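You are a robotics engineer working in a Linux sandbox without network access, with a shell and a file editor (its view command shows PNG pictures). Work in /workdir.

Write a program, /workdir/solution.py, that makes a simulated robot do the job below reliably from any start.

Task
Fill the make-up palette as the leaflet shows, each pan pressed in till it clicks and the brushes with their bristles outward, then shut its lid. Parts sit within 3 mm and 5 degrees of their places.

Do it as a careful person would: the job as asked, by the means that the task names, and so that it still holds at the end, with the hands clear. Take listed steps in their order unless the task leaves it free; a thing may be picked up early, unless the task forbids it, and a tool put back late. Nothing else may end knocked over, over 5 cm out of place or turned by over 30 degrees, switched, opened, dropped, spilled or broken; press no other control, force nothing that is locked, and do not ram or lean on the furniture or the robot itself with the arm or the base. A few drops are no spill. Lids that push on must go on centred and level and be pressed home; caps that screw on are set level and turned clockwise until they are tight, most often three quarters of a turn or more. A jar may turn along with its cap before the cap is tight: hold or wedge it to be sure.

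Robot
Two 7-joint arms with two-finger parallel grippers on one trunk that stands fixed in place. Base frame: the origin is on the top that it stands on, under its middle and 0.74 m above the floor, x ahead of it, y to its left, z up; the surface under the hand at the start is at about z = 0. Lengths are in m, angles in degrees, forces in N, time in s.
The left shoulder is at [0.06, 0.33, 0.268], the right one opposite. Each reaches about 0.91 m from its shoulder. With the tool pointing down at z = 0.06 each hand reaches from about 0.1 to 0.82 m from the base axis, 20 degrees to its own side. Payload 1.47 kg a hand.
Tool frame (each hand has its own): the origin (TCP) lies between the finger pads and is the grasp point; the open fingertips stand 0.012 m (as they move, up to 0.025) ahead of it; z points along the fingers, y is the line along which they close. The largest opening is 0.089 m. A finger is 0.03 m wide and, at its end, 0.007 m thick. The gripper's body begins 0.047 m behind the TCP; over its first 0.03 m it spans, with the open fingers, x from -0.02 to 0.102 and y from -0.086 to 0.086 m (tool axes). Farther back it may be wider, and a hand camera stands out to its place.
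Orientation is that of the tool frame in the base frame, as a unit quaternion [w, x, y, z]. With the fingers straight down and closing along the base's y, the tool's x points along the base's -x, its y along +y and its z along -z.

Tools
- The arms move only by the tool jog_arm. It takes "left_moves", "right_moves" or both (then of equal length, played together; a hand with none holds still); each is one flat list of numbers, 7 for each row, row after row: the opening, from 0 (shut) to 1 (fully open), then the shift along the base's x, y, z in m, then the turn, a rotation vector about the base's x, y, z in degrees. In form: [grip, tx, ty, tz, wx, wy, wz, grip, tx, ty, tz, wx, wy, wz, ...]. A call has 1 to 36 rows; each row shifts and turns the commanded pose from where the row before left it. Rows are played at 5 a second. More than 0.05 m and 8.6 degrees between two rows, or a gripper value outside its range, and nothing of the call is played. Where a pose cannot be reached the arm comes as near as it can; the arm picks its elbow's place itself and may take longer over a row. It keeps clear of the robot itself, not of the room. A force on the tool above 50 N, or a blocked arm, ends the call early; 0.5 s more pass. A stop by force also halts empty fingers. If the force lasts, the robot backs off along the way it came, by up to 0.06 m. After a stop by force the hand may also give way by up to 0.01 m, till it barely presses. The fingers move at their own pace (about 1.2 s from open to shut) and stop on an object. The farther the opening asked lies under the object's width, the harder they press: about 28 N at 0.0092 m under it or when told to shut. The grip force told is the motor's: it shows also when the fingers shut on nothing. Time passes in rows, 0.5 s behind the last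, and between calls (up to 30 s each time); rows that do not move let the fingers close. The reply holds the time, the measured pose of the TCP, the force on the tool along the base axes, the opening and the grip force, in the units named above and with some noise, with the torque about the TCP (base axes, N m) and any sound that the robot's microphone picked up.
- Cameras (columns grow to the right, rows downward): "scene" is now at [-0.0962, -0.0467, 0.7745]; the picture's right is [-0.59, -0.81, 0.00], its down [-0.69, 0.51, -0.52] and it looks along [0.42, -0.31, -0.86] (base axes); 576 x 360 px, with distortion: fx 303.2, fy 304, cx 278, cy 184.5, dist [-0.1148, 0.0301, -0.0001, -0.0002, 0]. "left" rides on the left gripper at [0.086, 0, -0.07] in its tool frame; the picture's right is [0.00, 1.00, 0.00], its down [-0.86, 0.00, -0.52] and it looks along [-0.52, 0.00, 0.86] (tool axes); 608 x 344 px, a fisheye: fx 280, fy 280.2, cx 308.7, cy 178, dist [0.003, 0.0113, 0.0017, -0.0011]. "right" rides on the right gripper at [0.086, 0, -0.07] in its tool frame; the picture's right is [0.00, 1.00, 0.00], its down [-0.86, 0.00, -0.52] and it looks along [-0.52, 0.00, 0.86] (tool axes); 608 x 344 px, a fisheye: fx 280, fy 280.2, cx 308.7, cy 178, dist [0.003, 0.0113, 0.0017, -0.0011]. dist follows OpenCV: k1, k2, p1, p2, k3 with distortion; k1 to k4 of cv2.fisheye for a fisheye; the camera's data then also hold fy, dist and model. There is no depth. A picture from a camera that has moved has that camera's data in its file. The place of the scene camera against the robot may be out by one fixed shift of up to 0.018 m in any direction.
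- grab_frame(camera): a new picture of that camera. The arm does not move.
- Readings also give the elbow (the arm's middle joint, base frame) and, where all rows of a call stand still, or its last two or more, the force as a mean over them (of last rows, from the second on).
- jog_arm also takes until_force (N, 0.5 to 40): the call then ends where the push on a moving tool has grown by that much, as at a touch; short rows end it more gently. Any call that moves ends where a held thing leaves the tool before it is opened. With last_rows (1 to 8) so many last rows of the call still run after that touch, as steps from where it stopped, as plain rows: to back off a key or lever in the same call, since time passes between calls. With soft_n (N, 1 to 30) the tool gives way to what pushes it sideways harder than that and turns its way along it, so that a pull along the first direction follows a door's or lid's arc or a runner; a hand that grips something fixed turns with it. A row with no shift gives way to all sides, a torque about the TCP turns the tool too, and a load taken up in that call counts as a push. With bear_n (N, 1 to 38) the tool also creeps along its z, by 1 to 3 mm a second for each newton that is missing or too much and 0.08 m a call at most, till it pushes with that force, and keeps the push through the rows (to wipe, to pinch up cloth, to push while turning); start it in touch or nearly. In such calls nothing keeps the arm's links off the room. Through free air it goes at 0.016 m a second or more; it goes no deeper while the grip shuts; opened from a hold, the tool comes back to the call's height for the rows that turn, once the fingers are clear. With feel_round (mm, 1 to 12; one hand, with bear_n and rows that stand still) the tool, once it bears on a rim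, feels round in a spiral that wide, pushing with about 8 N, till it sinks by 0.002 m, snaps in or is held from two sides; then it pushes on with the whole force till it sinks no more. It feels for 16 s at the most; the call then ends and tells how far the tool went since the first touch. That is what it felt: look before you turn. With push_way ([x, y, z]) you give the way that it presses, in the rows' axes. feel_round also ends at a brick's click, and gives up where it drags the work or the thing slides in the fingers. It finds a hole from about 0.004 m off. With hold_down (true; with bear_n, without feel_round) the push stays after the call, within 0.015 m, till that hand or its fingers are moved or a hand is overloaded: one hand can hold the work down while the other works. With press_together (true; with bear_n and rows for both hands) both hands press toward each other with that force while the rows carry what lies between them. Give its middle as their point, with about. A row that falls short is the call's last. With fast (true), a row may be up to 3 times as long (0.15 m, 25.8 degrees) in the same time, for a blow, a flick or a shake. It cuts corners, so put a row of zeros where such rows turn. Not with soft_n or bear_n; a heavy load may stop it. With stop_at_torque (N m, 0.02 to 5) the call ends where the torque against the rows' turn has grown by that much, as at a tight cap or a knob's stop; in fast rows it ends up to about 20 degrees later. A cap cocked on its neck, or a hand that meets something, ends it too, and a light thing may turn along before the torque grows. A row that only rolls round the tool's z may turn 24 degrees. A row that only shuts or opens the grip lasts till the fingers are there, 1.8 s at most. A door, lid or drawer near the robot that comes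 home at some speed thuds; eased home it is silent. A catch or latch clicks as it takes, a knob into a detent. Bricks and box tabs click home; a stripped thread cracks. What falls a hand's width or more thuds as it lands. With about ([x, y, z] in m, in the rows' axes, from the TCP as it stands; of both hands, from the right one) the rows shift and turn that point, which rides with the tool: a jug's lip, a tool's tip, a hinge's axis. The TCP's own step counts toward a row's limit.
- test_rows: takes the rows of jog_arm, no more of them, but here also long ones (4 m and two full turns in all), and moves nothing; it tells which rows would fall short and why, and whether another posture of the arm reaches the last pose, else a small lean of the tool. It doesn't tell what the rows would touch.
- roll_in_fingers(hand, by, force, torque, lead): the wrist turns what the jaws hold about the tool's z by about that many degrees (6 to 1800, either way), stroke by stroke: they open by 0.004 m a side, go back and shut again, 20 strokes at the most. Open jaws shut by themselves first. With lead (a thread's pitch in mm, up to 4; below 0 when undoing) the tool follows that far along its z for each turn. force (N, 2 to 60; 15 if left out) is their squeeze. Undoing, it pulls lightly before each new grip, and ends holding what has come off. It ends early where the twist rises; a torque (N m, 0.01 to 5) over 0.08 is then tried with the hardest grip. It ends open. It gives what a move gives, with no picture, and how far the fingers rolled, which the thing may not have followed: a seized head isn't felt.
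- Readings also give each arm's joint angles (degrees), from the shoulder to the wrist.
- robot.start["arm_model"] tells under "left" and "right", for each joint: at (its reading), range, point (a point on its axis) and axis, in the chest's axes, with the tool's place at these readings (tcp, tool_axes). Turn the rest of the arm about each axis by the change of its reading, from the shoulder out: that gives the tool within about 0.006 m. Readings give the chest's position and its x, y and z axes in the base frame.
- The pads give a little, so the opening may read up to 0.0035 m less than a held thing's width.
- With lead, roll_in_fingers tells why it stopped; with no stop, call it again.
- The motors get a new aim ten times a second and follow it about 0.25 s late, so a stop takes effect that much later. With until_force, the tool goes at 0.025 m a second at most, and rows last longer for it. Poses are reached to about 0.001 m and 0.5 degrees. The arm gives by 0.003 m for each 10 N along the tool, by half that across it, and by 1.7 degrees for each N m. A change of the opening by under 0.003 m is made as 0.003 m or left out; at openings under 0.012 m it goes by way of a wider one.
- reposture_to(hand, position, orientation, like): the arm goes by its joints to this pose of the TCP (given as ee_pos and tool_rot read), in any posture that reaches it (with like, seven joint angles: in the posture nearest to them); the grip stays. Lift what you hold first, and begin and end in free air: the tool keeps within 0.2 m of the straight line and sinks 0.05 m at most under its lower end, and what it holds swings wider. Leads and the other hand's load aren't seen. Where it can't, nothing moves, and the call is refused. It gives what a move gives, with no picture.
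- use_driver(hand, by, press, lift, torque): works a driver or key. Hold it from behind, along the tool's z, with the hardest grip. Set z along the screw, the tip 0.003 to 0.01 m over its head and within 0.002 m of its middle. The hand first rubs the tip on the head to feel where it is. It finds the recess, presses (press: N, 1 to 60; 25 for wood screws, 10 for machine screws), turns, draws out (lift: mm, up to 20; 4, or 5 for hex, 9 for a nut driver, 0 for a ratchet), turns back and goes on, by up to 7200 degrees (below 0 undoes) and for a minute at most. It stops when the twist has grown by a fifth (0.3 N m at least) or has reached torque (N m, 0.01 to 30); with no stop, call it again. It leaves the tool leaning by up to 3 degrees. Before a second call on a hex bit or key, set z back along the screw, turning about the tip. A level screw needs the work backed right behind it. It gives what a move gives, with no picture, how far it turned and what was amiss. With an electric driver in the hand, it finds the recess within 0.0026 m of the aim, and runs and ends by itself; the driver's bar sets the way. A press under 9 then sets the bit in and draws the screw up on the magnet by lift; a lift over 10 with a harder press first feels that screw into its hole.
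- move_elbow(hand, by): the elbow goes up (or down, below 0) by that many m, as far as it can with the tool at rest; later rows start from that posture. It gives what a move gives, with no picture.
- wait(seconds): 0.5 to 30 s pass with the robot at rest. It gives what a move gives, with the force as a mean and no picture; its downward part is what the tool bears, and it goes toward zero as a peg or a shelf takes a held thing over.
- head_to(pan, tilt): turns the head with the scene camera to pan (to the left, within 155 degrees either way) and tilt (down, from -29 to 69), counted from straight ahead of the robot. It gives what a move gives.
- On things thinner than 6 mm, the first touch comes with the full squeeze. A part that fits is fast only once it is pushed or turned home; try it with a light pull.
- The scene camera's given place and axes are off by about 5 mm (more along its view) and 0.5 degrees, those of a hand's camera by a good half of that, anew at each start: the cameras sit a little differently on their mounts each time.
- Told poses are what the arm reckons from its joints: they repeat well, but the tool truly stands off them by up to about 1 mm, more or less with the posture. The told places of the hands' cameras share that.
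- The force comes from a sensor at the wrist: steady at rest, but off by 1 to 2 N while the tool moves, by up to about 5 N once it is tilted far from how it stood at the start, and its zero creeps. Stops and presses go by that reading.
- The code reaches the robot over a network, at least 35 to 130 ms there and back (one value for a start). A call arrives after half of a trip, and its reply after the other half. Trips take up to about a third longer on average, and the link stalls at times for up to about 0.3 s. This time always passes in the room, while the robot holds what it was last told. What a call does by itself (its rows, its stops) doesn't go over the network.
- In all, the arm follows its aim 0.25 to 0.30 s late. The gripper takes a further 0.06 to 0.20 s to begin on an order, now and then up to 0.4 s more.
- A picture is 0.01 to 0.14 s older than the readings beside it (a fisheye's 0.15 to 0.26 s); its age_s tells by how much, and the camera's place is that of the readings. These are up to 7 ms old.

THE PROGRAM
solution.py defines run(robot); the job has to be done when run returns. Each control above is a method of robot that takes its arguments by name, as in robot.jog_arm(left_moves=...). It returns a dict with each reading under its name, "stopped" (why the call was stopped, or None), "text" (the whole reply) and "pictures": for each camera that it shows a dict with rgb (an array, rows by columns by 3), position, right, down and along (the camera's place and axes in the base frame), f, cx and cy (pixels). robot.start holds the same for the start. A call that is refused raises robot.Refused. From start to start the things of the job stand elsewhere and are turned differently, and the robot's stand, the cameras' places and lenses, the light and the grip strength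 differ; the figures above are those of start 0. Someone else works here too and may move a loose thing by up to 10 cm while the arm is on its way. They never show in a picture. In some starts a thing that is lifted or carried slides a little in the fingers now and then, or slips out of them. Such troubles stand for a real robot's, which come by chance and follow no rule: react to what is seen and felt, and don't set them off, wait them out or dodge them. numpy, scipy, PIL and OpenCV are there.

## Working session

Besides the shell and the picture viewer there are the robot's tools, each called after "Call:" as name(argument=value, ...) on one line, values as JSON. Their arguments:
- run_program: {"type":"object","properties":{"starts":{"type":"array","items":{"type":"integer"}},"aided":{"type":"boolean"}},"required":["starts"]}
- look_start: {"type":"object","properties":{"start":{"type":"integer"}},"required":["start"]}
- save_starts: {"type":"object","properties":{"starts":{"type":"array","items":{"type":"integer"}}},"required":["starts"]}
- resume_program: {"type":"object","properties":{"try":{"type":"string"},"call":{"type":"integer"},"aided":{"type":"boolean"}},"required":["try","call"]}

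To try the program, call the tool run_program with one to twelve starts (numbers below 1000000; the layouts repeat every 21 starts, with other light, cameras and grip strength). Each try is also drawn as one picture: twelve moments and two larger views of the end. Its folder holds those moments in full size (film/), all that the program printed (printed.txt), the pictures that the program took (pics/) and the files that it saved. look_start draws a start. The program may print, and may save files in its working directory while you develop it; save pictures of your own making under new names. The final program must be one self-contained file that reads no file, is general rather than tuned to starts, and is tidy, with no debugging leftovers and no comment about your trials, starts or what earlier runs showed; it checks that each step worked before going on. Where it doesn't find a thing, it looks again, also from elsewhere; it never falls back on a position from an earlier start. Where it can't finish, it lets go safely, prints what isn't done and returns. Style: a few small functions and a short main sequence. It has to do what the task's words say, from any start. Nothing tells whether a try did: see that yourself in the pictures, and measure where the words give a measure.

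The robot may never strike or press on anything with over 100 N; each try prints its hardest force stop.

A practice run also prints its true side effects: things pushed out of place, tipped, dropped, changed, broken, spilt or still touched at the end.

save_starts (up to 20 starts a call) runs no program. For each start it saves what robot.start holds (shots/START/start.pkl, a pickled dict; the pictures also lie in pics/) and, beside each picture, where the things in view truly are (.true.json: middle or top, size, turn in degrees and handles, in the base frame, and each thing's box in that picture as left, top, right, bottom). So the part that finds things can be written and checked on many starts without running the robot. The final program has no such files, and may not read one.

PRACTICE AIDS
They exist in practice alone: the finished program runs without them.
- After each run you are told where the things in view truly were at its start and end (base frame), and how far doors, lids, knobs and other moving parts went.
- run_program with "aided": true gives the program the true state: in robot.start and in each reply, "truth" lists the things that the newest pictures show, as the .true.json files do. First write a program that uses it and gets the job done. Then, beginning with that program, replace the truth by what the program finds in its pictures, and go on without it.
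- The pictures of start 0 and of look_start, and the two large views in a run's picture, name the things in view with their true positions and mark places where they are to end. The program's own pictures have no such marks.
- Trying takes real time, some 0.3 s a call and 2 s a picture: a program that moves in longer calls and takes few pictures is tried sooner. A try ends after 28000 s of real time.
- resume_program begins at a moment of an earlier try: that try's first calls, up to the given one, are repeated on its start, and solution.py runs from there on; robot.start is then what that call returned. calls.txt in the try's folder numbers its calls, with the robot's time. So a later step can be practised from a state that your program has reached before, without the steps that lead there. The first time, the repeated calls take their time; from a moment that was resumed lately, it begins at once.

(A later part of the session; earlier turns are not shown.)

```bash
cd /workdir && cat src/h_job.py
```

```text
# ---------------------------------------------------------------- looking about

def aim(arms, hands, target, distance, yaws, leans):
    """The hand that gets there best and its view of a point from that far; None where no hand does."""
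    for lean in np.radians(leans):
        ways = []
        for hand, yaw in itertools.product(hands, yaws):
            R = tool_axes(yaw, lean)
            p = target - R @ (CAMERA_AT + distance * np.array([-.35, 0, .94]))
            way = arms.world.reach(hand, [(p, R)], hand_spheres(arms.width(hand)) + (0, 0, 0, .02))
            ways += [(*way, hand)] if way and way[0] < 5 else []
        if ways:
            _, posture, hand = min(ways, key=lambda way: way[0])
            try:
                arms.go(hand, posture)
                return hand, arms.look(hand)
            except Failed as problem:
                print(problem)
    return None


def look_around(arms, hands, target, distance):
    """Hands and their views of a point from four sides of the palette, one after the other."""
    for turn, farther in zip(QUARTER_TURNS[[1, 3, 0, 2]], (0, 0, .04, .04)):
        yaws = arms.world.palette.yaw + turn + np.radians([0, 25, -25])
        if seen := aim(arms, hands, target * (1, 1, 0), distance + farther, yaws, (0, 15, 30)):
            yield seen


def lookouts(world):
    """Points of the table to look down on, from the wall leftward."""
    return [np.array([x, world.wall + y, 0]) for x, y in
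            ((.1, .17), (.42, .17), (.27, .42), (.08, .52), (.44, .6), (.1, .8), (.3, .95))]


def look_from_head(arms, directions):
    views = []
    for pan, tilt in directions:
        arms.note(arms.robot.head_to(pan=pan, tilt=tilt))
        views.append(arms.look('scene'))
    arms.world.wall, arms.world.far_wall = .025 - find_wall(views, -Y, 2), find_wall(views, X, 2) - .035
    return views


def clear_the_view(arms):
    """Raise and park both arms, and learn from the head camera where they must not go."""
    world = arms.world
    look_from_head(arms, ((0, 69), (-50, 62)))
    world.set_heights(np.where(np.indices(GRID_SHAPE[:2])[0] * GRID_STEP + GRID_CORNER[0] < .32, .12, .27))
    for hand in HANDS:
        arms.travel(hand, world.posture[hand] + np.radians([0, 0, 0, 18, 0, 18, 0]))
        arms.park(hand)
    views = look_from_head(arms, ((35, 62), (-45, 62), (0, 69)))
    world.set_heights(np.maximum(find_heights(views), .12))
    return views


def survey(arms):
    """Find the wall, the surroundings, the palette and the parts, and calibrate the hands' cameras on the palette."""
    world, overall = arms.world, clear_the_view(arms)
    seen = [aim(arms, [HANDS[index < 3]], point, .42, ANY_TURNS[::3], (15, 0, 30))
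            or aim(arms, HANDS, point, .45, ANY_TURNS[::3], (30, 45)) for index, point in enumerate(lookouts(world))]
    views = [view for _, view in filter(None, seen)]
    world.wall = -find_wall(views, -Y, 2)
    world.palette = spot_palette(views, world.wall)
    if world.palette is None:
        raise Failed('the palette is not in view')
    world.set_heights(np.maximum(find_heights(overall + views), .1))
    fits = []
    for hand in HANDS:
        seen += look_around(arms, [hand], world.palette.foot, .25)
        own = [view for camera, view in filter(None, seen) if camera == hand]
        if own:
            fits.append(fit_palette(own, world.palette, calibrate=True))
            arms.mount[hand] = own[0].mount
    views = [view for _, view in filter(None, seen)]
    palette = max(fits, key=lambda fit: fit[1])[0]
    world.palette = max(palette, replace(palette, yaw=palette.yaw + np.pi), key=lambda p: hinge_signs(views, p))
    world.wall = -find_wall(views, -Y, 3)
    world.parts = name_parts([spot for view in views for spot in spot_parts(view, world)])
    world.set_heights(find_heights(overall + views))


def track_palette(world, views, unsure=.001, needed=.35):
    """Note where views show the palette near its last place; tells whether they do, and whether they partly do."""
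    palette, worst, overall = fit_palette(views, world.palette, world.fitted, unsure)
    near = np.linalg.norm((palette.foot - world.palette.foot)[:2]) < 4 * unsure
    if near and worst > needed:
        world.move_palette(palette)
    return near and worst > needed, near and overall > needed


def refind_palette(arms):
    """Find the palette anew, wherever near its last place it may be, and how its lid stands."""
    world, views = arms.world, []
    for _, view in look_around(arms, HANDS, world.palette.foot, .3):
        views.append(view)
        if len(views) < 2:
            continue
        if not track_palette(world, views, .003, .55)[0] and (rough := spot_palette(views, world.wall)):
            rough.yaw = world.palette.yaw + wrap(rough.yaw - world.palette.yaw, np.pi)
            world.move_palette(fit_palette(views, rough)[0])
        if track_palette(world, views, .002, .55)[0]:
            world.lid = find_lid(views, world.palette, world.lid)
            world.palette_lost, world.palette_fresh = False, True
            return
    raise Failed('the palette is not to be seen')


def search(arms, name):
    """Look for a part from all sides of where it was last, then of points ever farther off."""
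    world, lines = arms.world, []
    for point in (world.last_seen, *sorted(lookouts(world), key=lambda point: np.linalg.norm(point - world.last_seen))):
        views = [view for _, view in look_around(arms, HANDS, point, .27)]
        if views and not track_palette(world, views)[0]:
            refind_palette(arms)
        lines += [line for view in views for line in sightlines(view, name, point)]
        if part := locate(world, name, lines):
            DEBUG('note found', name, part.shape, 'stray' * int(part.stray), 'flipped' * int(part.flipped), ERR(part))
            world.parts[name] = part
            world.set_heights(world.heights)
            return part
    raise Failed(f'{name} is nowhere to be seen')


def sight(arms, hand, expected):
    """A part as the hand's camera sees it, where it should lie before it."""
    part = spot_near(arms.look(hand), expected)
    if part is None:
        arms.world.lose(expected)
        raise Failed(f'{expected.name} is not where it was')
    arms.world.parts[part.name] = part
    return part


# ---------------------------------------------------------------- handling the parts

def hover(arms, hand, pose, part):
    """Come down to just above a pose at a part, and note the way up."""
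    arms.retreat[hand] = approach(pose)[-2::-1]
    arms.glide(hand, arms.retreat[hand][:1], touched(part))


def grasp(arms, take, down, carry):
    """Go down through poses, shut the fingers on a part, lift it and carry it."""
    world, hand, part = arms.world, take.hand, take.part
    opening, skip, onward = arms.opening[hand], [part.name, 'palette'], [down[-2], *carry]
    arms.check_way(hand, down + onward, skip)
    arms.retreat[hand] = down[-2::-1]
    arms.glide(hand, down, skip, until_force=6)
    world.lose(part)
    if arms.pose(hand)[0][2] < down[-1][0][2] + .003:
        arms.jog(hand, opening=0)
    if not part.size[1] - .004 < arms.width(hand) < opening - .003:
        world.shunned.append(take.posture)
        arms.jog(hand, opening=opening)
        raise Failed(f'the fingers did not get hold of {part.name}')
    p, R = arms.pose(hand)
    arms.held, arms.retreat[hand] = Held(take, (part.foot - p) @ R * (1, 0, 1), part.spheres(p, R), carry[::-1]), []
    arms.glide(hand, onward, skip)


def pick(arms, plan):
    """Take a part and carry it to above where it goes."""
    take, planned = plan.take, plan.take.part
    arms.go(take.hand, take.posture, span(planned, take.turn) + PLAY)
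    part = planned if planned.stray or planned.flipped else sight(arms, take.hand, planned)
    if np.linalg.norm(part.foot - planned.foot) > .008 or abs(part.yaw - planned.yaw) > .15:
        raise Failed(f'{part.name} lies otherwise than was planned for')
    grasp(arms, replace(take, part=part), approach(grip_pose(part, take.turn, take.lean)), plan.carry)


def held_pose(arms, there, grip):
    """The TCP's pose that brings the held part there."""
    R = tool_axes(there.yaw + grip.turn, grip.lean)
    return there.foot - R @ arms.held.foot, R


def let_go(arms):
    hand, arms.held = arms.held.take.hand, None
    arms.jog(hand, opening=arms.width(hand) + PLAY)


def set_down(arms, put):
    """Set the held part down below the hand, and see where it lies; one that lay amiss needs a look from all sides."""
    pose = held_pose(arms, put.part, put)
    hover(arms, put.hand, pose, put.part)
    arms.touch(put.hand, pose, 4)
    let_go(arms)
    arms.world.lose(put.part)
    arms.back_off(put.hand)
    if not (put.part.stray or put.part.flipped):
        sight(arms, put.hand, put.part)


def lower_in(arms, put):
    """Lower the held part into its well; where it lands on the rim, circle it under a light push till it sinks."""
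    world, hand, name = arms.world, put.hand, put.part.name
    for radius in (.003, .0045):
        hover(arms, hand, held_pose(arms, place_of(name, world.palette), put), put.part)
        if not any(track_palette(world, [arms.look(hand)])) and not world.palette_fresh:
            break
        p, R = held_pose(arms, place_of(name, world.palette), put)
        landed = height = arms.touch(hand, (p, R), 4)
        DEBUG('touch', name, round(height * 1e3, 1))
        if .0022 < landed < .01:
            lows = np.linspace(landed - .002, max(landed - .0045, 0), 13)
            circle = [(p + radius * way + low * Z, R) for way, low in zip(CIRCLE[::3], lows)]
            arms.jog(hand, [*circle, (p + lows[-1] * Z, R)])
            height = arms.pose(hand)[0][2] - p[2]
            DEBUG('note rub %.1f' % (height * 1e3), arms.reading[hand + '_force'][2])
        if -.003 < height < max(.0022, landed - .002):
            world.palette_fresh = False
            return let_go(arms)
        arms.back_off(hand)
    world.palette_lost = True
    world.shunned.append(put.posture)
    raise Failed(f'{name} does not meet its well')


def press_home(arms, put, sounds):
    """Shut the fingers over a part in its well and press it till it clicks; a brush only has to lie low."""
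    world, hand, place = arms.world, put.hand, place_of(put.part.name, arms.world.palette)
    brush, (p, R) = place.shape == 'brush', press_pose(place, put.turn, put.lean)
    arms.jog(hand, [(grip_pose(place, put.turn, put.lean)[0] + .018 * Z, R)])
    arms.jog(hand, opening=0)
    for force in (5,) if brush else (24, 34):
        height = arms.touch(hand, (p, R), force)
        DEBUG('press', place.name, round(height * 1e3, 1), arms.sounds - sounds)
        if arms.sounds > sounds or height > .003:
            break
    if arms.sounds > sounds or -.003 < height < (.0016 if brush else .0004 - .001 * abs(put.lean)):
        world.fitted.append(place.name)
        world.move_palette(world.palette)
    arms.back_off(hand, opening=.03)
    world.palette_lost = not track_palette(world, [arms.look(hand)])[0]
    if place.name not in world.fitted:
        raise Failed(f'{place.name} does not go home')


def insert(arms, plan):
    sounds = arms.sounds
    pick(arms, plan)
    lower_in(arms, plan.put)
    arms.world.lose(plan.put.part)
    press_home(arms, plan.put, sounds)


def in_own_well(part, palette):
    offset = part.foot - place_of(part.name, palette).foot
    squarely = part.shape == 'round' or part.shape == 'square' and abs(wrap(part.yaw - palette.yaw, np.pi / 2)) < .1
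    return squarely and not part.flipped and np.linalg.norm(offset[:2]) < .004 and offset[2] < .005


def press_stray(arms, name):
    """Press a pan home that has come to lie in its own well."""
    put = plan_pressing(arms.world, name)
    if put:
        arms.go(put.hand, put.posture, span(put.part, put.turn) + PLAY)
        track_palette(arms.world, [arms.look(put.hand)])
        hover(arms, put.hand, grip_pose(place_of(name, arms.world.palette), put.turn, put.lean), put.part)
        press_home(arms, put, arms.sounds)


def turn_over(arms, take):
    """Turn a pan over where it lies: take it leaning one way, set it down leaning the other, and once more."""
    arms.go(take.hand, take.posture, span(take.part, take.turn) + PLAY)
    for grip, arc, end in tippings(take.part, take.turn):
        grasp(arms, take, [arc[0], grip], arc)
        arms.retreat[take.hand] = arc[::-1]
        DEBUG('note tip %.1f' % (1e3 * arms.touch(take.hand, end, 4)))
        let_go(arms)
        arms.back_off(take.hand)
    arms.jog(take.hand, approach(grip)[:1])


def move_aside(arms, plan):
    DEBUG('note aside', plan.take.part.name, plan.take.hand, round(np.degrees(plan.take.lean)), round(plan.cost, 1), plan.put.part.foot.round(2))
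    pick(arms, plan)
    set_down(arms, plan.put)


def drag(arms, plan):
    """Slide a thing over the table under the shut fingertips."""
    hand, posture, (p, R), thing, shift = plan
    DEBUG('note drag', thing.name, hand, shift.round(3), R[:, 2].round(2))
    arms.go(hand, posture, 0)
    hover(arms, hand, (p, R), thing)
    p = p + arms.touch(hand, (p, R), 3) * Z
    arms.world.lose(replace(thing, foot=thing.foot + shift))
    arms.retreat[hand] = approach((p + shift, R))[3:1:-1]
    arms.jog(hand, [(p - .003 * Z, R), (p + shift - .003 * Z, R)], step=.003)


def shift_palette(arms):
    """Draw the palette a little away from the arm's base that keeps the hands from a well."""
    world, palette = arms.world, arms.world.palette
    shift = .03 * unit(min((palette.foot - base for base in BASE.values()), key=np.linalg.norm))
    world.palette_shifted = True
    if plan := plan_dragging(world, palette, shift):
        world.palette_lost = True
        drag(arms, plan)
        world.move_palette(replace(palette, foot=palette.foot + shift))


def recover(arms):
    """After a mishap: come clear, put back what is still held, and find the palette if it has moved."""
    for hand in HANDS:
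        arms.back_off(hand)
    if arms.held:
        arms.retrace(arms.held.take.hand, arms.held.way_back)
        set_down(arms, arms.held.take)
    if arms.world.palette_lost:
        refind_palette(arms)


# ---------------------------------------------------------------- the lid

def turn_lid(arms, end):
    """Pinch the lid and turn it to an angle, in two goes if need be, and see that it stands there."""
    world = arms.world
    if not world.palette_fresh:
        refind_palette(arms)
    start, way = world.lid, plan_pinching(world, world.lid, end)
    if way is None:
        if abs(end - start) < .5:
            raise Failed('no hand gets at the lid')
        turn_lid(arms, (start + end) / 2)
        return turn_lid(arms, end)
    hand, posture, pinch = way
    arms.go(hand, posture, PINCH_OPENING)
    DEBUG('lid', hand, 'edge' if abs(pinch[0][0]) < .1 else 'side', round(np.degrees(start)), round(np.degrees(end)))
    before, *arc, _ = pinch_poses(world.palette, start, end, pinch)
    arms.retreat[hand], world.palette_lost = [before], True
    if not arms.glide(hand, [before, arc[0]], ['lid'], until_force=4)['stopped']:
        arms.jog(hand, opening=0)
    if .001 < arms.width(hand) < LID_DEPTH + .004:
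        arms.jog(hand, arc[1:])
        world.lid = float(np.linspace(start, end, len(arc))[arms.nearest(hand, arc)])
        arms.retreat[hand] = pinch_poses(world.palette, start, world.lid, pinch)[-1:]
    DEBUG('lid held', arms.width(hand), arms.reading['stopped'], arms.reading[hand + '_force'])
    arms.jog(hand, opening=PINCH_OPENING)
    recover(arms)
    if abs(world.lid - end) > min(.15, abs(end - start) / 2):
        world.shunned.append(posture)
        raise Failed('the lid has not followed the fingers')


def shut_lid(arms):
    """Raise the lid upright, push it over and press it till it clicks."""
    world = arms.world
    if world.lid > 1.75:
        turn_lid(arms, np.pi / 2)
    hows = itertools.product((0, -.07, .07), QUARTER_TURNS, np.radians([0, 20, 40]))
    options = [(5 * abs(how[0]) + 1.5 * how[2], push_poses(world.palette, world.lid, *how), how) for how in hows]
    way = best_way(world, options, 0, ['lid', *world.fitted])
    if way is None:
        raise Failed('no hand gets behind the lid')
    hand, posture, how = way
    arms.go(hand, posture, 0)
    poses, sounds = push_poses(world.palette, world.lid, *how), arms.sounds
    p, R = poses[-1]
    reply = arms.glide(hand, poses, ['lid', *world.fitted])
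    arms.retreat[hand] = [(p + .06 * Z, R)]
    DEBUG('push', hand, how, reply.get('heard'), reply['stopped'], reply[hand + '_force'])
    arms.jog(hand, [(p - .03 * Z, R)], step=.003, until_force=15)
    DEBUG('shut', arms.reading.get('heard'), (arms.pose(hand)[0] + fingertip(0) * R[:, 2]).round(4))
    arms.back_off(hand, opening=.03)
    world.palette_lost = arms.sounds == sounds
    if world.palette_lost:
        raise Failed('the lid did not click')
    world.lid = 0


# ---------------------------------------------------------------- the job

def make_way(arms, part):
    """Where no hand can go on with a part: shift the palette, set the part aside, raise the lid off it, or drag it."""
    world = arms.world
    put = plan_pressing(world.with_lid(LID_OPEN), part.name)
    if (put is None or put.cost > 3.5) and not world.palette_shifted:
        return shift_palette(arms)
    others = [angle for angle in (*np.radians([86, 72, 60]), LID_OPEN) if abs(angle - world.lid) > .1]
    for plan_for, do in ((plan_aside, move_aside), (plan_freeing, drag)):
        for angle in (world.lid, *others):
            if plan := plan_for(world.with_lid(angle), part):
                return do(arms, plan) if angle == world.lid else turn_lid(arms, angle)
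    world.shunned = []
    raise Failed(f'no hand gets at {part.name}')


def fit_step(arms, name):
    """Do the next thing that brings a part nearer to its place."""
    world = arms.world
    if name not in world.parts and in_own_well(search(arms, name), world.palette):
        return press_stray(arms, name)
    part = world.parts[name]
    plan = None if part.stray else (plan_turning if part.flipped else plan_fitting)(world.with_lid(LID_OPEN), part)
    DEBUG('plan', name, plan and (('turn', plan.hand) if part.flipped else (plan.take.hand, round(np.degrees(plan.take.lean)), round(np.degrees(plan.put.turn)))), plan and round(plan.cost, 1))
    if not plan:
        return make_way(arms, part)
    if world.lid != LID_OPEN:
        return turn_lid(arms, LID_OPEN)
    return (turn_over if part.flipped else insert)(arms, plan)


def persist(arms, step, done, tries):
    """Repeat a step until something is done, and recover from each mishap; tells whether it is done."""
    arms.world.shunned = []
    for _ in range(tries):
        try:
            recover(arms)
            if done():
                break
            step()
        except Failed as problem:
            print(problem)
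    return bool(done())


def withdraw(arms):
    for hand in HANDS:
        arms.park(hand)


def run(robot):
    world = World()
    arms = Arms(robot, world)
    if persist(arms, lambda: survey(arms), lambda: world.parts, 3):
        for name in [*LEAFLET] * 2:
            persist(arms, lambda: fit_step(arms, name), lambda: name in world.fitted, 16)
    missing = [name for name in LEAFLET if name not in world.fitted]
    shut = not missing and persist(arms, lambda: shut_lid(arms), lambda: world.lid == 0, 4)
    world.palette_lost = False
    persist(arms, lambda: withdraw(arms), lambda: all(arms.parked(hand) for hand in HANDS), 3)
    print('The palette is filled and shut.' if shut else f'Not done: {", ".join([*missing, "shutting the lid"])}.')
```

```bash
cd /workdir && cat src/f_parts.py
```

```text
# ---------------------------------------------------------------- finding the parts

FAINT = .04
GREY = np.array([0, -.33, -.01])
TONES = {'champagne': (.34, -.15, -.02), 'gilt': (-.07, .49, -.18), 'copper': (-.24, .49, .27),
         'cocoa': (-.69, -.02, .19), 'plum': (-.5, -.65, .65), 'petal': (.12, -.23, .44),
         'frost': (.47, -.34, -.02), 'slate': (-.3, -.37, -.01), 'moss': (-.33, .13, -.58),
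         'lagoon': (-.32, -.77, -.91), 'navy': (-.62, -.94, .08), 'poppy': (-.54, .09, .94),
         'pink brush': (.13, -.22, .27), 'white brush': (.4, -.27, -.01)}
# The face of one colour on top of each shape: its size, its middle along the part, and how much of its box it fills.
FACES = {'square': ((.0285, .0285), 0, 1), 'round': ((.0405, .0405), 0, .785),
         'brush': ((.0675, .0097), -.0163, 1), 'upended': ((.03, .0115), 0, 1)}
SYMMETRY = {'square': np.pi / 2, 'round': 1e-9, 'brush': 2 * np.pi, 'upended': np.pi}
UNLIKE = 20
CIRCLE = rot_z(np.linspace(0, 2 * np.pi, 36)) @ X


def colour_misfit(name, tone):
    """How ill a tone suits a part, allowing for the clear lid, which greys what lies behind it."""
    colour, clear = np.array(TONES[name]) - GREY, np.linspace(.35, 1.1, 16)[:, None]
    doubt = np.array([.1, .04, .025]) + .1 * abs(colour)
    return ((((tone - GREY - clear * colour) / doubt) ** 2).sum(1) + (3 * (1 - clear[:, 0])) ** 2).min()


def tin_misfit(tone):
    """How ill a tone suits bare tin, which is grey and as light as what it mirrors."""
    return 2.2 + (min(tone[0] + .25, 0) / .1) ** 2 + (((tone - GREY)[1:] / (.07, .045)) ** 2).sum()


def patches(view, corner, step, size, shapes):
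    """Patches of even colour, at the corner's height, like a face of these shapes: shape, misfit, middle and turn."""
    tone, found = view.sample(view.tone, grid(corner, step, (*size, 1))[:, :, 0]), []
    finder = cv2.MSER_create(5, int(2.5e-4 / step ** 2), int(1.7e-3 / step ** 2), .6, 0)
    for channel, gain in enumerate((100, 130, 130)):
        for region in finder.detectRegions(np.uint8(np.clip(128 + gain * tone[..., channel], 0, 255)))[0]:
            _, sides, angle = cv2.minAreaRect(np.ascontiguousarray(region[:, ::-1]))
            extent = (np.sort(sides)[::-1] + .5) * step
            for shape in shapes:
                face, _, fill = FACES[shape]
                misfit = (((extent - face) / (.002 + .04 * np.array(face))) ** 2).sum()
                misfit += ((len(region) * step ** 2 / extent.prod() - fill) / .1) ** 2
                if misfit < 12:
                    yaw = np.radians(angle + 90 * (sides[1] > sides[0]))
                    found.append((shape, misfit, corner + step * np.r_[region.mean(0)[::-1], 0], yaw))
    return sorted(found, key=lambda patch: patch[1])


def face_tone(view, shape, middle, yaw):
    """A face's tone, its lightness taken against the wood round it, and the share of wood there."""
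    face = np.r_[FACES[shape][0], 0]
    inside, ring = (middle + (CIRCLE * size) @ rot_z(yaw).T for size in (face / 4, face * .7 + (.012, .012, 0)))
    wood = view.sample(view.wood, ring) > 0
    shade = np.median(view.sample(view.tone, ring)[wood, 0]) if wood.mean() > .2 else 0
    return np.median(view.sample(view.tone, inside), 0) - shade * X, wood.mean()


def face_outline(shape):
    """Points round a part's top face, in its frame, and the outward direction at each."""
    face, offset, _ = FACES[shape]
    if shape == 'round':
        outward = rot_z(np.linspace(0, 2 * np.pi, 48, endpoint=False)) @ X
        points = outward * face[0] / 2
    else:
        points, outward = rectangle(np.array(face) / 2, .002)
    return points + (offset, 0, SIZES[shape][2]), outward


def fit_face(view, part):
    """The part moved so that its top face suits the view, and the share of that outline that shows."""
    points, outward = face_outline(part.shape)
    scale = view.picture['f'] / np.linalg.norm(view.position - part.foot)

    def moved(values):
        return replace(part, foot=part.foot + (*values[:2], 0), yaw=part.yaw + values[2])

    def misfit(values):
        errors = ((view.project(moved(values).at(points)) - pixels) * normals).sum(1) + values[3] * 100
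        return np.r_[soften(errors, .5) * (contrast > FAINT), values[2:] / (1, .003)]

    values = np.zeros(4)
    for reach in (.003, .0015):
        guess = moved(values)
        pixels, normals, contrast = seek_edges(view, guess.at(points), outward @ rot_z(guess.yaw).T, reach, .5)
        values = least_squares(misfit, values, x_scale=.01).x
    return moved(values), ((abs(misfit(values)[:-2]) < soften(.6 + .0003 * scale, .5)) & (contrast > FAINT)).mean()


def bristles(view, middle, yaw):
    """How golden the line beyond a brush handle's end is, and how much it stands out from both its sides."""
    lines = middle + grid(np.array([.037, -.011, -.003]), np.array([.002, .011, 0]), (13, 3, 1))[:, :, 0] @ rot_z(yaw).T
    left, line, right = view.sample(view.tone, lines).swapaxes(0, 1)
    signs = np.minimum(abs(line - left).sum(1), abs(line - right).sum(1))
    signs[:6] += 2 * (line[:6, 1] - line[:6, 2])
    return (signs * ~view.hides(lines[:, 1])).mean()


def facing(view, shape, middle, yaw, trust=0):
    """A face's turn; a brush's is reversed where its other end looks more like the bristles."""
    return yaw + np.pi * (shape == 'brush' and bristles(view, middle, yaw + np.pi) > bristles(view, middle, yaw) + trust)


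def part_under(name, shape, middle, yaw):
    """The part on the table whose face has that middle."""
    return Thing(name, shape, middle * (1, 1, 0) - FACES[shape][1] * rot_z(yaw) @ X, yaw)


def spot_parts(view, world):
    """What a view may show on the bare table: (worth, part) for each patch and each part that it resembles."""
    spots, taken = [], []
    for shape, _, middle, yaw in patches(view, np.array([-.1, world.wall, .011]), .00125, (580, 920), list(FACES)[:3]):
        if any(np.linalg.norm(middle - other) < .015 for other in taken):
            continue
        tone, wood = face_tone(view, shape, middle, yaw)
        misfits = {name: colour_misfit(name, tone) for name in LEAFLET if LEAFLET[name][0] == shape}
        if wood < .45 or min(misfits.values()) > UNLIKE or not view.covers(view.project(middle), 20):
            continue
        part, share = fit_face(view, part_under('', shape, middle, facing(view, shape, middle, yaw)))
        if share > .55 and box_distance(part.foot, world.palette.box()) > 0:
            taken.append(middle)
            nearness = min(view.position[2] / np.linalg.norm(view.position - part.foot) ** 2, 4)
            spots += [(nearness * share ** 2 * np.exp(-misfit / 6), replace(part, name=name))
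                      for name, misfit in misfits.items() if misfit < UNLIKE]
    return spots


def name_parts(spots):
    """Each part that the spots show, where the views agree best."""
    found = {}
    votes = [(sum(w for w, other in spots if other.name == part.name and np.linalg.norm(other.foot - part.foot) < .02)
              + worth, part) for worth, part in spots]
    for vote, part in sorted(votes, key=lambda pair: -pair[0]):
        free = all(np.linalg.norm(part.foot - other.foot) > .018 for other in found.values())
        if vote > .5 and part.name not in found and free:
            found[part.name] = part
    return found


def spot_near(view, expected):
    """A part as a close view shows it about where it is expected, or None."""
    name, shape, top = expected.name, expected.shape, face_middle(expected)
    guesses = [(middle, expected.yaw + wrap(yaw - expected.yaw, min(SYMMETRY[shape], np.pi)))
               for _, _, middle, yaw in patches(view, top - (.08, .08, 0), .001, (160, 160), [shape])
               if np.linalg.norm(middle - top) < .025][:3]
    fits = [fit_face(view, part_under(name, shape, middle, facing(view, shape, middle, yaw, .15)))
            for middle, yaw in (*guesses, (top, expected.yaw))]
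    part, share = max(fits, key=lambda fit: fit[1])
    if share < .55 or colour_misfit(name, face_tone(view, shape, face_middle(part), part.yaw)[0]) > UNLIKE:
        return None
    return replace(part, yaw=expected.yaw + wrap(part.yaw - expected.yaw, SYMMETRY[shape]))


def face_middle(part):
    return part.at((FACES[part.shape][1], 0, part.size[2]))


@dataclass
class Sightline:
    """From a camera to a patch: its shape and turn, how ill it suits a part's face and its tin, the wood round it."""
    origin: np.ndarray
    way: np.ndarray
    shape: str
    yaw: float
    misfits: np.ndarray
    wood: float

    def off(self, point):
        return np.linalg.norm(np.cross(self.way, point - self.origin))

    def landing(self):
        """The patch's middle if it is the top of a part on the table."""
        return self.origin + self.way * (SIZES[self.shape][2] - self.origin[2]) / self.way[2]


def sightlines(view, name, near):
    """The lines to the patches near a point that look like a part, whichever side of it is up."""
    own, lines = LEAFLET[name][0], []
    for shape, misfit, middle, yaw in patches(view, np.r_[near[:2] - .2, .02], .001, (400, 400),
                                              [own, 'upended'][:1 + (own == 'square')]):
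        tone, wood = face_tone(view, shape, middle, yaw)
        colour = colour_misfit(name, tone) if shape == own else np.inf, np.inf if own == 'brush' else tin_misfit(tone)
        if min(colour) < UNLIKE and all(line.off(middle) > .005 for line in lines if line.shape == shape):
            lines.append(Sightline(view.position, unit(middle - view.position), shape, facing(view, shape, middle, yaw),
                                   misfit + np.minimum(colour, 2 * UNLIKE), wood))
    return lines


def meeting(lines):
    """The point nearest to some sightlines."""
    across = [np.eye(3) - np.outer(line.way, line.way) for line in lines]
    return np.linalg.solve(sum(across), sum(plane @ line.origin for plane, line in zip(across, lines)))


def crossings(lines):
    """The points where sightlines to like patches meet at a fair angle, each with the lines that agree on it."""
    for a, b in itertools.combinations(lines, 2):
        if a.shape == b.shape and np.linalg.norm(np.cross(a.way, b.way)) > .25 and a.off(top := meeting([a, b])) < .002:
            agreeing = [line for line in lines if line.shape == a.shape and line.off(top) < .003
                        and (a.shape == 'round' or abs(wrap(line.yaw - a.yaw, SYMMETRY[a.shape])) < .3)]
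            if any(line is b for line in agreeing):
                yield meeting(agreeing), agreeing


def locate(world, name, lines):
    """The part where sightlines meet, at whatever height, or else where a good one meets the bare table; or None."""
    found, known = [], [face_middle(part) for part in world.parts.values()]
    lines = [line for line in lines if all(line.off(top) > .004 for top in known)]
    for top, agreeing in (*crossings(lines), *((line.landing(), [line]) for line in lines if line.wood > .6)):
        first, misfits = agreeing[0], sum(line.misfits for line in agreeing)
        yaw = first.yaw + np.mean([wrap(line.yaw - first.yaw, SYMMETRY[first.shape]) for line in agreeing])
        part = part_under(name, first.shape, top, yaw)
        height, on_palette = top[2] - part.size[2], box_distance(part.foot + .005 * Z, world.palette.box()) < 0
        if (SEAT * on_palette - .004 < height < .035 and world.around(top[None] + .05 * Z)[0] > 0
                and all(np.linalg.norm(top - other) > .008 for other in known)):
            stray = on_palette or height > .004 or box_distance(part.foot, world.under_lid()) < 0
            part = replace(part, foot=part.foot + max(height, 0) * stray * Z, stray=stray, flipped=misfits.argmin() == 1)
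            found.append((misfits.min() - UNLIKE * max(len(agreeing), 1.4), part))
    cost, part = min(found, key=lambda pair: pair[0], default=(0, None))
    return part if cost < -UNLIKE else None
```

```bash
cd /workdir && cat src/g_plan.py; ls runs | tail -14; cat sm.py
```

```text
# ---------------------------------------------------------------- choosing how to take hold

PLACING_LEANS = np.radians([0, 15, -15, 30, 45])
FETCHING_LEANS = np.radians([0, 15, -15, 30, -30, 45, 55, 65])
TIPPING_LEANS = np.radians(np.linspace(60, -30, 13))
# Ways to carry: steps back along the fingers, the lift beyond that, and the bulge away from the arm's base.
CARRIES = ((0, 0, 0), (0, .02, 0), (0, .02, .08), (2, 0, 0), (2, .06, 0), (2, .03, .08), (2, .12, .03), (2, .06, -.08),
           (2, .2, .08))
GRIP_HEIGHT = .0055
PLAY = .008
PINCH_OPENING = .04
HALF_TURNS, QUARTER_TURNS, ANY_TURNS = (np.radians(np.arange(0, 360, step)) for step in (180, 90, 15))
SQUARE_TURNS = {'square': QUARTER_TURNS, 'round': ANY_TURNS[::2], 'brush': HALF_TURNS, 'upended': HALF_TURNS}


@dataclass
class Grip:
    """How a hand gets at a part: the tool's turn against it, its lean, and the posture that it starts from."""
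    part: Thing
    hand: str
    turn: float
    lean: float
    cost: float
    posture: np.ndarray


@dataclass
class Plan:
    """The grips where a part lies and where it goes, and the TCP's poses from above the one to above the other."""
    take: Grip
    put: Grip
    carry: list

    @property
    def cost(self):
        return self.take.cost


def span(part, turn):
    """The part's width between fingers that are turned so against it."""
    return part.size[1] if part.shape == 'round' else abs(part.size[:2] * (np.sin(turn), np.cos(turn))).sum()


def grip_pose(part, turn, lean):
    """The TCP's pose where the pads hold the top of the part, their patch of contact over its middle."""
    R, side, slope = tool_axes(part.yaw + turn, lean), -1 if lean < 0 else 1, np.tan(abs(lean)) + 1e-6
    offset = min((part.size[2] - GRIP_HEIGHT) * (1 / slope - slope) / 3, PAD_HALF)
    corner = part.foot + GRIP_HEIGHT * Z + side * offset * rot_z(part.yaw + turn) @ X
    return corner - R @ (-side * PAD_HALF, 0, fingertip(span(part, turn))), R


def press_pose(part, turn, lean):
    """The TCP's pose where the shut fingertips bear on the middle of the part."""
    R = tool_axes(part.yaw + turn, lean)
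    return part.at(part.size[2] * Z) - R @ (-np.sign(lean) * PAD_HALF, 0, fingertip(0)), R


def approach(pose):
    """From where the camera has a look, along the fingers and then straight down to the pose."""
    p, R = pose
    return [(p + .015 * Z - back * R[:, 2], R) for back in (.06, .04, .02, 0)] + [pose]


def touched(*parts):
    """What the fingers may come close to when they hold a part."""
    return [part.name for part in parts] + ['palette'] * any(part.foot[2] > .004 for part in parts)


def grips(world, part, hand, lean, turns):
    """The ways in which a hand gets at a part, the best first."""
    found = []
    for turn in turns:
        gripper = hand_spheres(span(part, turn) + PLAY)
        way = world.reach(hand, approach(grip_pose(part, turn, lean)), gripper, touched(part))
        if way:
            found.append(Grip(part, hand, turn, lean, way[0] + 1.5 * abs(lean), way[1]))
    return sorted(found, key=lambda grip: grip.cost)


def carries(take, put):
    """Ways that keep a part level from above one grip to above another: round the arm's base, ever higher or wider."""
    down, into = (approach(grip_pose(grip.part, grip.turn, grip.lean))[2::-1] for grip in (take, put))
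    base, R0, R1 = BASE[take.hand], down[0][1], into[0][1]
    for back, lift, bulge in CARRIES:
        p0, p1 = down[back][0], into[back][0]
        a, b = complex(*(p0 - base)[:2]), complex(*(p1 - base)[:2])
        expected = np.angle(b / a) - (put.posture[6] - take.posture[6])
        turn = expected + wrap(Rotation.from_matrix(R1 @ R0.T).as_rotvec()[2] - expected)
        shares = np.linspace(0, 1, int(max((1.3 * abs(b - a) + 2 * abs(bulge)) / .03, abs(turn) / .13)) + 2)
        track = a * (b / a) ** shares
        track += bulge * np.sin(np.pi * shares) * track / abs(track)
        across = [(base + (point.real, point.imag, max(p0[2], p1[2]) + lift), rot_z(share * turn) @ R0)
                  for point, share in zip(track, shares)]
        ups = np.arange(0, lift, .03)
        yield [*down[:back], *((p0 + up * Z, R0) for up in ups), *across,
               *((p1 + up * Z, R1) for up in ups[::-1]), *into[:back][::-1]]


def plan_transfer(world, takes, puts):
    """The plan that joins the best suited of these grips by a clear carry, or None."""
    pairs = [(take, put) for take in takes for put in puts if take.part.shape != 'brush' or take.turn == put.turn]
    pairs.sort(key=lambda pair: pair[0].cost + pair[1].cost + .2 * abs(pair[0].posture - pair[1].posture) @ JOINT_WEIGHT)
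    for take, put in pairs[:4]:
        down, into = (approach(grip_pose(grip.part, grip.turn, grip.lean)) for grip in (take, put))
        gripper, skip = hand_spheres(span(take.part, take.turn) + PLAY), touched(take.part, put.part)
        load = np.vstack([gripper, take.part.spheres(*down[-1])]) + (0, 0, 0, .003)
        for carry in carries(take, put):
            if world.hand_fits(carry[1:-1] or carry, load, [take.part.name]) and (
                    way := world.reach(take.hand, down, gripper, skip, [*carry, *into])):
                return Plan(replace(take, cost=way[0] + 1.5 * abs(take.lean), posture=way[1]), put, carry)
    return None


def plan_fitting(world, part):
    """The best plan that takes a part straight to its place, or None."""
    place, plans, turns = place_of(part.name, world.palette), [], SQUARE_TURNS[part.shape]
    for lean, hand in itertools.product(PLACING_LEANS, HANDS[::-1]):
        takes = grips(world, part, hand, lean, turns)
        if takes and (plan := plan_transfer(world, takes, grips(world, place, hand, lean, turns))):
            plans.append(plan)
        if any(plan.cost < 1.8 + 1.5 * abs(lean) for plan in plans):
            break
    return min((plan for plan in plans if plan.cost < 5), key=lambda plan: plan.cost, default=None)


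def plan_pressing(world, name):
    """The first good grip with which a hand gets at a part's place, else the best; or None."""
    place, found = place_of(name, world.palette), []
    for lean, hand in itertools.product(PLACING_LEANS, HANDS):
        found += grips(world, place, hand, lean, SQUARE_TURNS[place.shape])
        if any(grip.cost < 2 for grip in found):
            break
    return min(found, key=lambda grip: grip.cost, default=None)


def plan_fetching(world, part):
    """Grips of any kind that get a part from where it lies, the best first."""
    found, square = [], SQUARE_TURNS[part.shape]
    for turns in (square, np.setdiff1d(ANY_TURNS, square))[:1 + (part.shape != 'brush')]:
        for lean in FETCHING_LEANS:
            found += [grip for hand in HANDS for grip in grips(world, part, hand, lean, turns)[:2]]
            if any(grip.cost < 2.5 for grip in found):
                return sorted(found, key=lambda grip: grip.cost)
    return sorted(found, key=lambda grip: grip.cost)


def tipping(part, turn, length, height):
    """For a quarter turn of a pan that is so long and high before the fingers: grip, arc in the air, and set-down."""
    yaw, axes = part.yaw + turn, [tool_axes(part.yaw + turn, lean) for lean in TIPPING_LEANS]
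    corner = part.foot + GRIP_HEIGHT * Z - max(length / 2 - .02, -.007) * rot_z(yaw) @ X
    p = corner - axes[0] @ (-PAD_HALF, 0, fingertip(span(part, turn)))
    middle = (part.foot + height / 2 * Z - p) @ axes[0]
    arc = [(part.foot + .038 * Z - R @ middle, R) for R in axes]
    return (p, axes[0]), arc, (part.foot + (length / 2 + .003) * Z - axes[-1] @ middle, axes[-1])


def tippings(part, turn):
    """The quarter turns that lay a pan on its other face; one lays an upended pan flat."""
    across, _, thick = SIZES[LEAFLET[part.name][0]]
    return [tipping(part, turn, *size) for size in ((across, thick), (thick, across))[part.shape == 'upended':]]


def plan_turning(world, part, turns=None):
    """The best grip that turns a pan over where it lies, or None."""
    found = []
    for hand, turn in itertools.product(HANDS, turns or SQUARE_TURNS[part.shape] + np.pi / 2):
        quarters = tippings(part, turn)
        onward = [pose for grip, arc, end in quarters for pose in (grip, *arc, end, *arc[::-1])]
        if way := world.reach(hand, approach(quarters[0][0]), hand_spheres(span(part, turn) + PLAY), [part.name], onward):
            found.append(Grip(part, hand, turn, TIPPING_LEANS[0], *way))
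    return min((grip for grip in found if grip.cost < 6), key=lambda grip: grip.cost, default=None)


def free_spots(world, part, apart):
    """Other places on the table with room for a part, the roomiest near the palette first."""
    spots = grid(np.array([.14, world.wall + .12, 0]), .02, (20, 45, 1)).reshape(-1, 3)
    room = world.elbow_room(part.name, spots)
    suits = (room > part.size[0] / 2 + .02) & (np.linalg.norm(spots - part.foot, axis=1) > .04)
    worth = np.where(suits, np.minimum(room, .08) - .1 * np.linalg.norm(spots - world.palette.foot, axis=1), -1)
    while worth.max() > -1:
        best = spots[worth.argmax()]
        yield best
        worth[np.linalg.norm(spots - best, axis=1) < apart] = -1


def plan_setting_down(world, take):
    """The plan that takes a part to a free spot from where it goes on to its place, or at least to one; or None."""
    options, part = [], take.part
    for spot in itertools.islice(free_spots(world, part, .07), 12):
        turned = (replace(part, foot=spot, yaw=part.yaw + turn) for turn in ANY_TURNS[::3])
        puts = [put for there in turned for put in grips(world, there, take.hand, take.lean, [take.turn])]
        if plan := plan_transfer(world, [take], puts):
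            onward = plan_fitting(world.with_lid(LID_OPEN), plan.put.part)
            options.append((plan.cost + (onward.cost if onward else 10), plan))
            if min(cost for cost, _ in options) < take.cost + 1.5 + .7 * len(options):
                break
    return min(options, key=lambda option: option[0])[1] if options else None


def plan_to_turning_place(world, takes):
    """The plan that takes a pan to a spot with the room for turning it over, or None."""
    part = takes[0].part
    for spot, yaw in itertools.product(free_spots(world, part, .035), ANY_TURNS[::2]):
        there = replace(part, foot=spot, yaw=yaw)
        turning = plan_turning(world.with_lid(LID_OPEN), there, [np.pi / 2])
        for take in takes if turning and turning.cost < 3.5 else ():
            puts = grips(world, there, take.hand, take.lean, take.turn + SQUARE_TURNS[part.shape])
            if (plan := plan_transfer(world, [take], puts)) and plan.cost < 4.5:
                return plan
    return None


def plan_aside(world, part):
    """The plan that takes a part, a stray also by its very top, to where it is easier to go on with; or None."""
    plans = []
    for higher in (0, .003)[:1 + part.stray]:
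        takes = plan_fetching(world, replace(part, foot=part.foot + higher * Z))[:4]
        if takes and part.flipped and (plan := plan_to_turning_place(world, takes)):
            return plan
        for plan in filter(None, (plan_setting_down(world, take) for take in takes)):
            if plan.cost < 4.5:
                return plan
            plans.append(plan)
    return min((plan for plan in plans if plan.cost < 8), key=lambda plan: plan.cost, default=None)


def plan_dragging(world, thing, shift):
    """The hand, its posture and its pressing pose for sliding a thing by a shift, with the thing and shift; or None."""
    skip = touched(thing) + world.fitted * (thing is world.palette)
    spot = replace(thing, foot=thing.foot + min(.008, thing.size[1] / 4) * unit(shift))
    for lean in FETCHING_LEANS:
        poses = [press_pose(spot, turn, lean) for turn in ANY_TURNS[::2]]
        if way := best_way(world, [(0, [*approach((p, R))[2:], (p + shift, R)], (p, R)) for p, R in poses], 0, skip):
            return *way, thing, shift
    return None


def plan_freeing(world, part):
    """The plan that drags a part a short way, if it can be to more room and toward the palette; or None."""
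    shifts = .05 * rot_z(ANY_TURNS[::2]) @ X
    ends = part.foot + shifts
    worth = np.minimum(world.elbow_room(part.name, ends), .04) - .3 * np.linalg.norm(ends - world.palette.foot, axis=1)
    return next(filter(None, (plan_dragging(world, part, shift) for shift in shifts[np.argsort(-worth)[:8]])), None)


def pinches():
    """The TCP's poses in the lid's frame that hold it: over its free edge, or by a side wall from the inside."""
    for side, flip in itertools.product((-1, 1), rot_z(HALF_TURNS)):
        for R in rot_z(np.radians([0, 30, -30])) @ [[-1, 0, 0], [0, 0, 1], [0, 1, 0]]:
            yield (side * .06, .014 - LID_LENGTH, LID_DEPTH / 2) - fingertip(LID_DEPTH) * R[:, 2], R @ flip
        for R in (rot(slant * X) @ [[0, -1, 0], [1, 0, 0], [0, 0, 1]] for slant in np.radians([-50, -62, -35])):
            yield (side * .121, .025 - LID_LENGTH, .007) - R @ (-PAD_HALF, 0, fingertip(.003)), R @ flip


def pinch_poses(palette, start, end, pinch):
    """Up to the lid, along with it from one angle to the other, and off it."""
    frames = (lid_frame(palette, angle) for angle in np.linspace(start, end, int(abs(end - start) / .1) + 2))
    arc = [(hinge + axes @ pinch[0], axes @ pinch[1]) for hinge, axes in frames]
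    before, after = ((p - .035 * R[:, 2], R) for p, R in (arc[0], arc[-1]))
    return [before, *arc, after]


def plan_pinching(world, start, end):
    """The hand, its posture and its pinch for turning the lid from one angle to another; or None."""
    options = [(0, pinch_poses(world.palette, start, end, pinch), pinch) for pinch in pinches()]
    return best_way(world, options, PINCH_OPENING, ['lid'])


def push_poses(palette, start, along, yaw, lean):
    """The shut fingertips from behind the raised lid along its arc until it nearly lies on the palette."""
    R, tips = tool_axes(palette.yaw + yaw, lean), []
    for angle in np.linspace(start + .3, .15, 16):
        hinge, axes = lid_frame(palette, angle)
        tips.append(hinge + axes @ (along, .025 - LID_LENGTH, LID_DEPTH))
    return [(tip - fingertip(0) * R[:, 2], R) for tip in (tips[0] + .04 * Z, *tips)]


def best_way(world, options, opening, skip):
    """The cheapest of (extra cost, poses, key) for either hand: hand, first posture and key; or None."""
    ways = [(extra + way[0], hand, way[1], key) for extra, poses, key in options for hand in HANDS
            if (way := world.reach(hand, poses, hand_spheres(opening), skip))]
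    return min(ways, key=lambda way: way[0])[1:] if ways else None
033_start8
033_start9
034_start10
034_start11
034_start15
034_start4
034_start6
034_start8
035_start21
035_start23
035_start24
035_start26
035_start28
035_start31
import re,sys
# sm.py run [from to] : summary of a log; with -q only the steps with a mishap
args=[a for a in sys.argv[1:] if a!='-q']; quiet='-q' in sys.argv
a,b=(float(args[1]),float(args[2])) if len(args)>1 else (0,1e9); lines=['']
for l in open(f'runs/{args[0]}/log.txt'):
    m=re.match(r' *([\d.]+) +(\w+) (.*)',l)
    if not m or not a<=float(m[1])<=b: continue
    k,r=m[2],re.sub(r"np.float64\((.*?)\)",r"\1",m[3]); r=re.sub(r"[(),']","",r); r=re.sub(r' +',' ',r); s=None
    e=re.search(r'err \[ ?(\S+) (\S+) (\S+?) ?\] (\S+)',r)
    if k=='plan': lines.append('%d '%float(m[1])+r.replace('right ','R').replace('left ','L').replace(' True',''))
    elif k=='sight' and e and max(abs(float(e[1])),abs(float(e[2])))>2: s='s(%s %s)'%(e[1],e[2])
    elif k=='palette' and e and (max(abs(float(e[1])),abs(float(e[2])))>2.5 or float(r.split()[-1])<.45): s='P(%s %s %s %s)'%(e[1],e[2],e[4],r.split()[-1])
    elif k=='touch': s='t'+r.split()[-1]
    elif k=='press': s='p'+'/'.join(r.split()[-2:])
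    elif k=='PRINT': s='!'+r.replace('the ','').replace(' arm found no way',' noway')[:50]
    elif k=='REFUSED': s='X'
    elif k=="stray": s="T"+"".join(re.findall(r"tilt: (\d+)",r))
    elif k in('needs','lid','shut','note'): s=k+' '+re.sub(r'(\d\.\d\d)\d+',r'\1',r)[:48]
    if s and not (s=='X' and lines[-1].endswith('X')): lines[-1]+=' '+s
for l in lines:
    if not quiet or re.search(r'!|X|s\(|P\(|t\S+ t|note|p[2-9]',l): print(l[:520])
```

```bash
cd /workdir && ls runs/035_start26 | grep -v pkl; python3 sm.py 035_start26 | cut -c1-200; cat runs/035_start26/printed.txt | tail -8 | cut -c1-600
```

```text
calls.txt
film
film.png
log.txt
pics
printed.txt
solution.py

108 champagne None None note aside champagne right -30 4.3 [ 0.22 -0.64 0. ] s(2.3 2.3)
141 champagne R0 270 1.2 t4.8 note rub 1.2 2.6 p-0.6/1
176 gilt R0 180 1.0 t1.4 p-0.5/1
204 copper R0 180 0.8 t3.2 note rub 1.4 2.2 p-0.7/1
236 cocoa R0 180 1.2 t1.5 p-0.4/1
269 plum None None note aside plum right -30 2.6 [ 0.22 -0.64 0. ] s(0.3 2.1)
317 plum R0 0 0.6 t1.1 p-0.7/1
345 petal R0 0 0.5 t1.4 p-0.6/1
373 frost R30 180 2.1 t4.7 note rub 0.9 2.6 p-1.1/1
413 slate L15 180 1.6 t1.4 p-0.8/1 P(-7.5 -15.9 0.3 0.03) P(-2.9 -5.1 0.4 0.39) lid is 140 [140.0]
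471 moss R30 180 2.6 t3.8 note rub 1.0 6.5 p-1.1/1
507 lagoon R30 0 4.2 t3.3 note rub 1.0 2.7 p-1.1/1
547 navy R30 0 2.5 t3.6 note rub 1.3 2.6 p-1.1/1
587 poppy R15 30 1.2 t1.2 p-0.9/1
619 pink brush R0 0 2.4 t-0.0 p-0.2/0
657 white brush R0 180 1.5 !way of right arm is not clear
663 white brush R15 0 1.7 t0.9 p-0.6/0 lid is 140 [140.0] lid right side 140 90 lid held 0.00 None [0.0 -0.4 -1.8] lid is 92 [91.8] shut click [ 0.20 -0.47 0.02] !The palette is filled and shut.
1 mishaps; The palette is filled and shut.
real 1179 cpu 60 MB 286 clock 751.2 pics 70
```

```bash
cd /workdir && ls runs/035_start26/film runs/035_start26/pics | head -30; tail -5 runs/035_start26/calls.txt | cut -c1-200
```

```text
runs/035_start26/film:
00_0s.png
01_24s.png
02_54s.png
03_78s.png
04_115s.png
05_163s.png
06_234s.png
07_345s.png
08_476s.png
09_559s.png
10_655s.png
11_751s.png

runs/035_start26/pics:
000_left.json
000_left.png
000_right.json
000_right.png
000_scene.json
000_scene.png
003_scene.json
003_scene.png
006_scene.json
006_scene.png
017_scene.json
017_scene.png
020_scene.json
020_scene.png
023_scene.json
415 743.5 s jog_arm
416 745.6 s jog_arm
417 746.7 s jog_arm
418 749.0 s reposture_to
419 751.2 s reposture_to
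```

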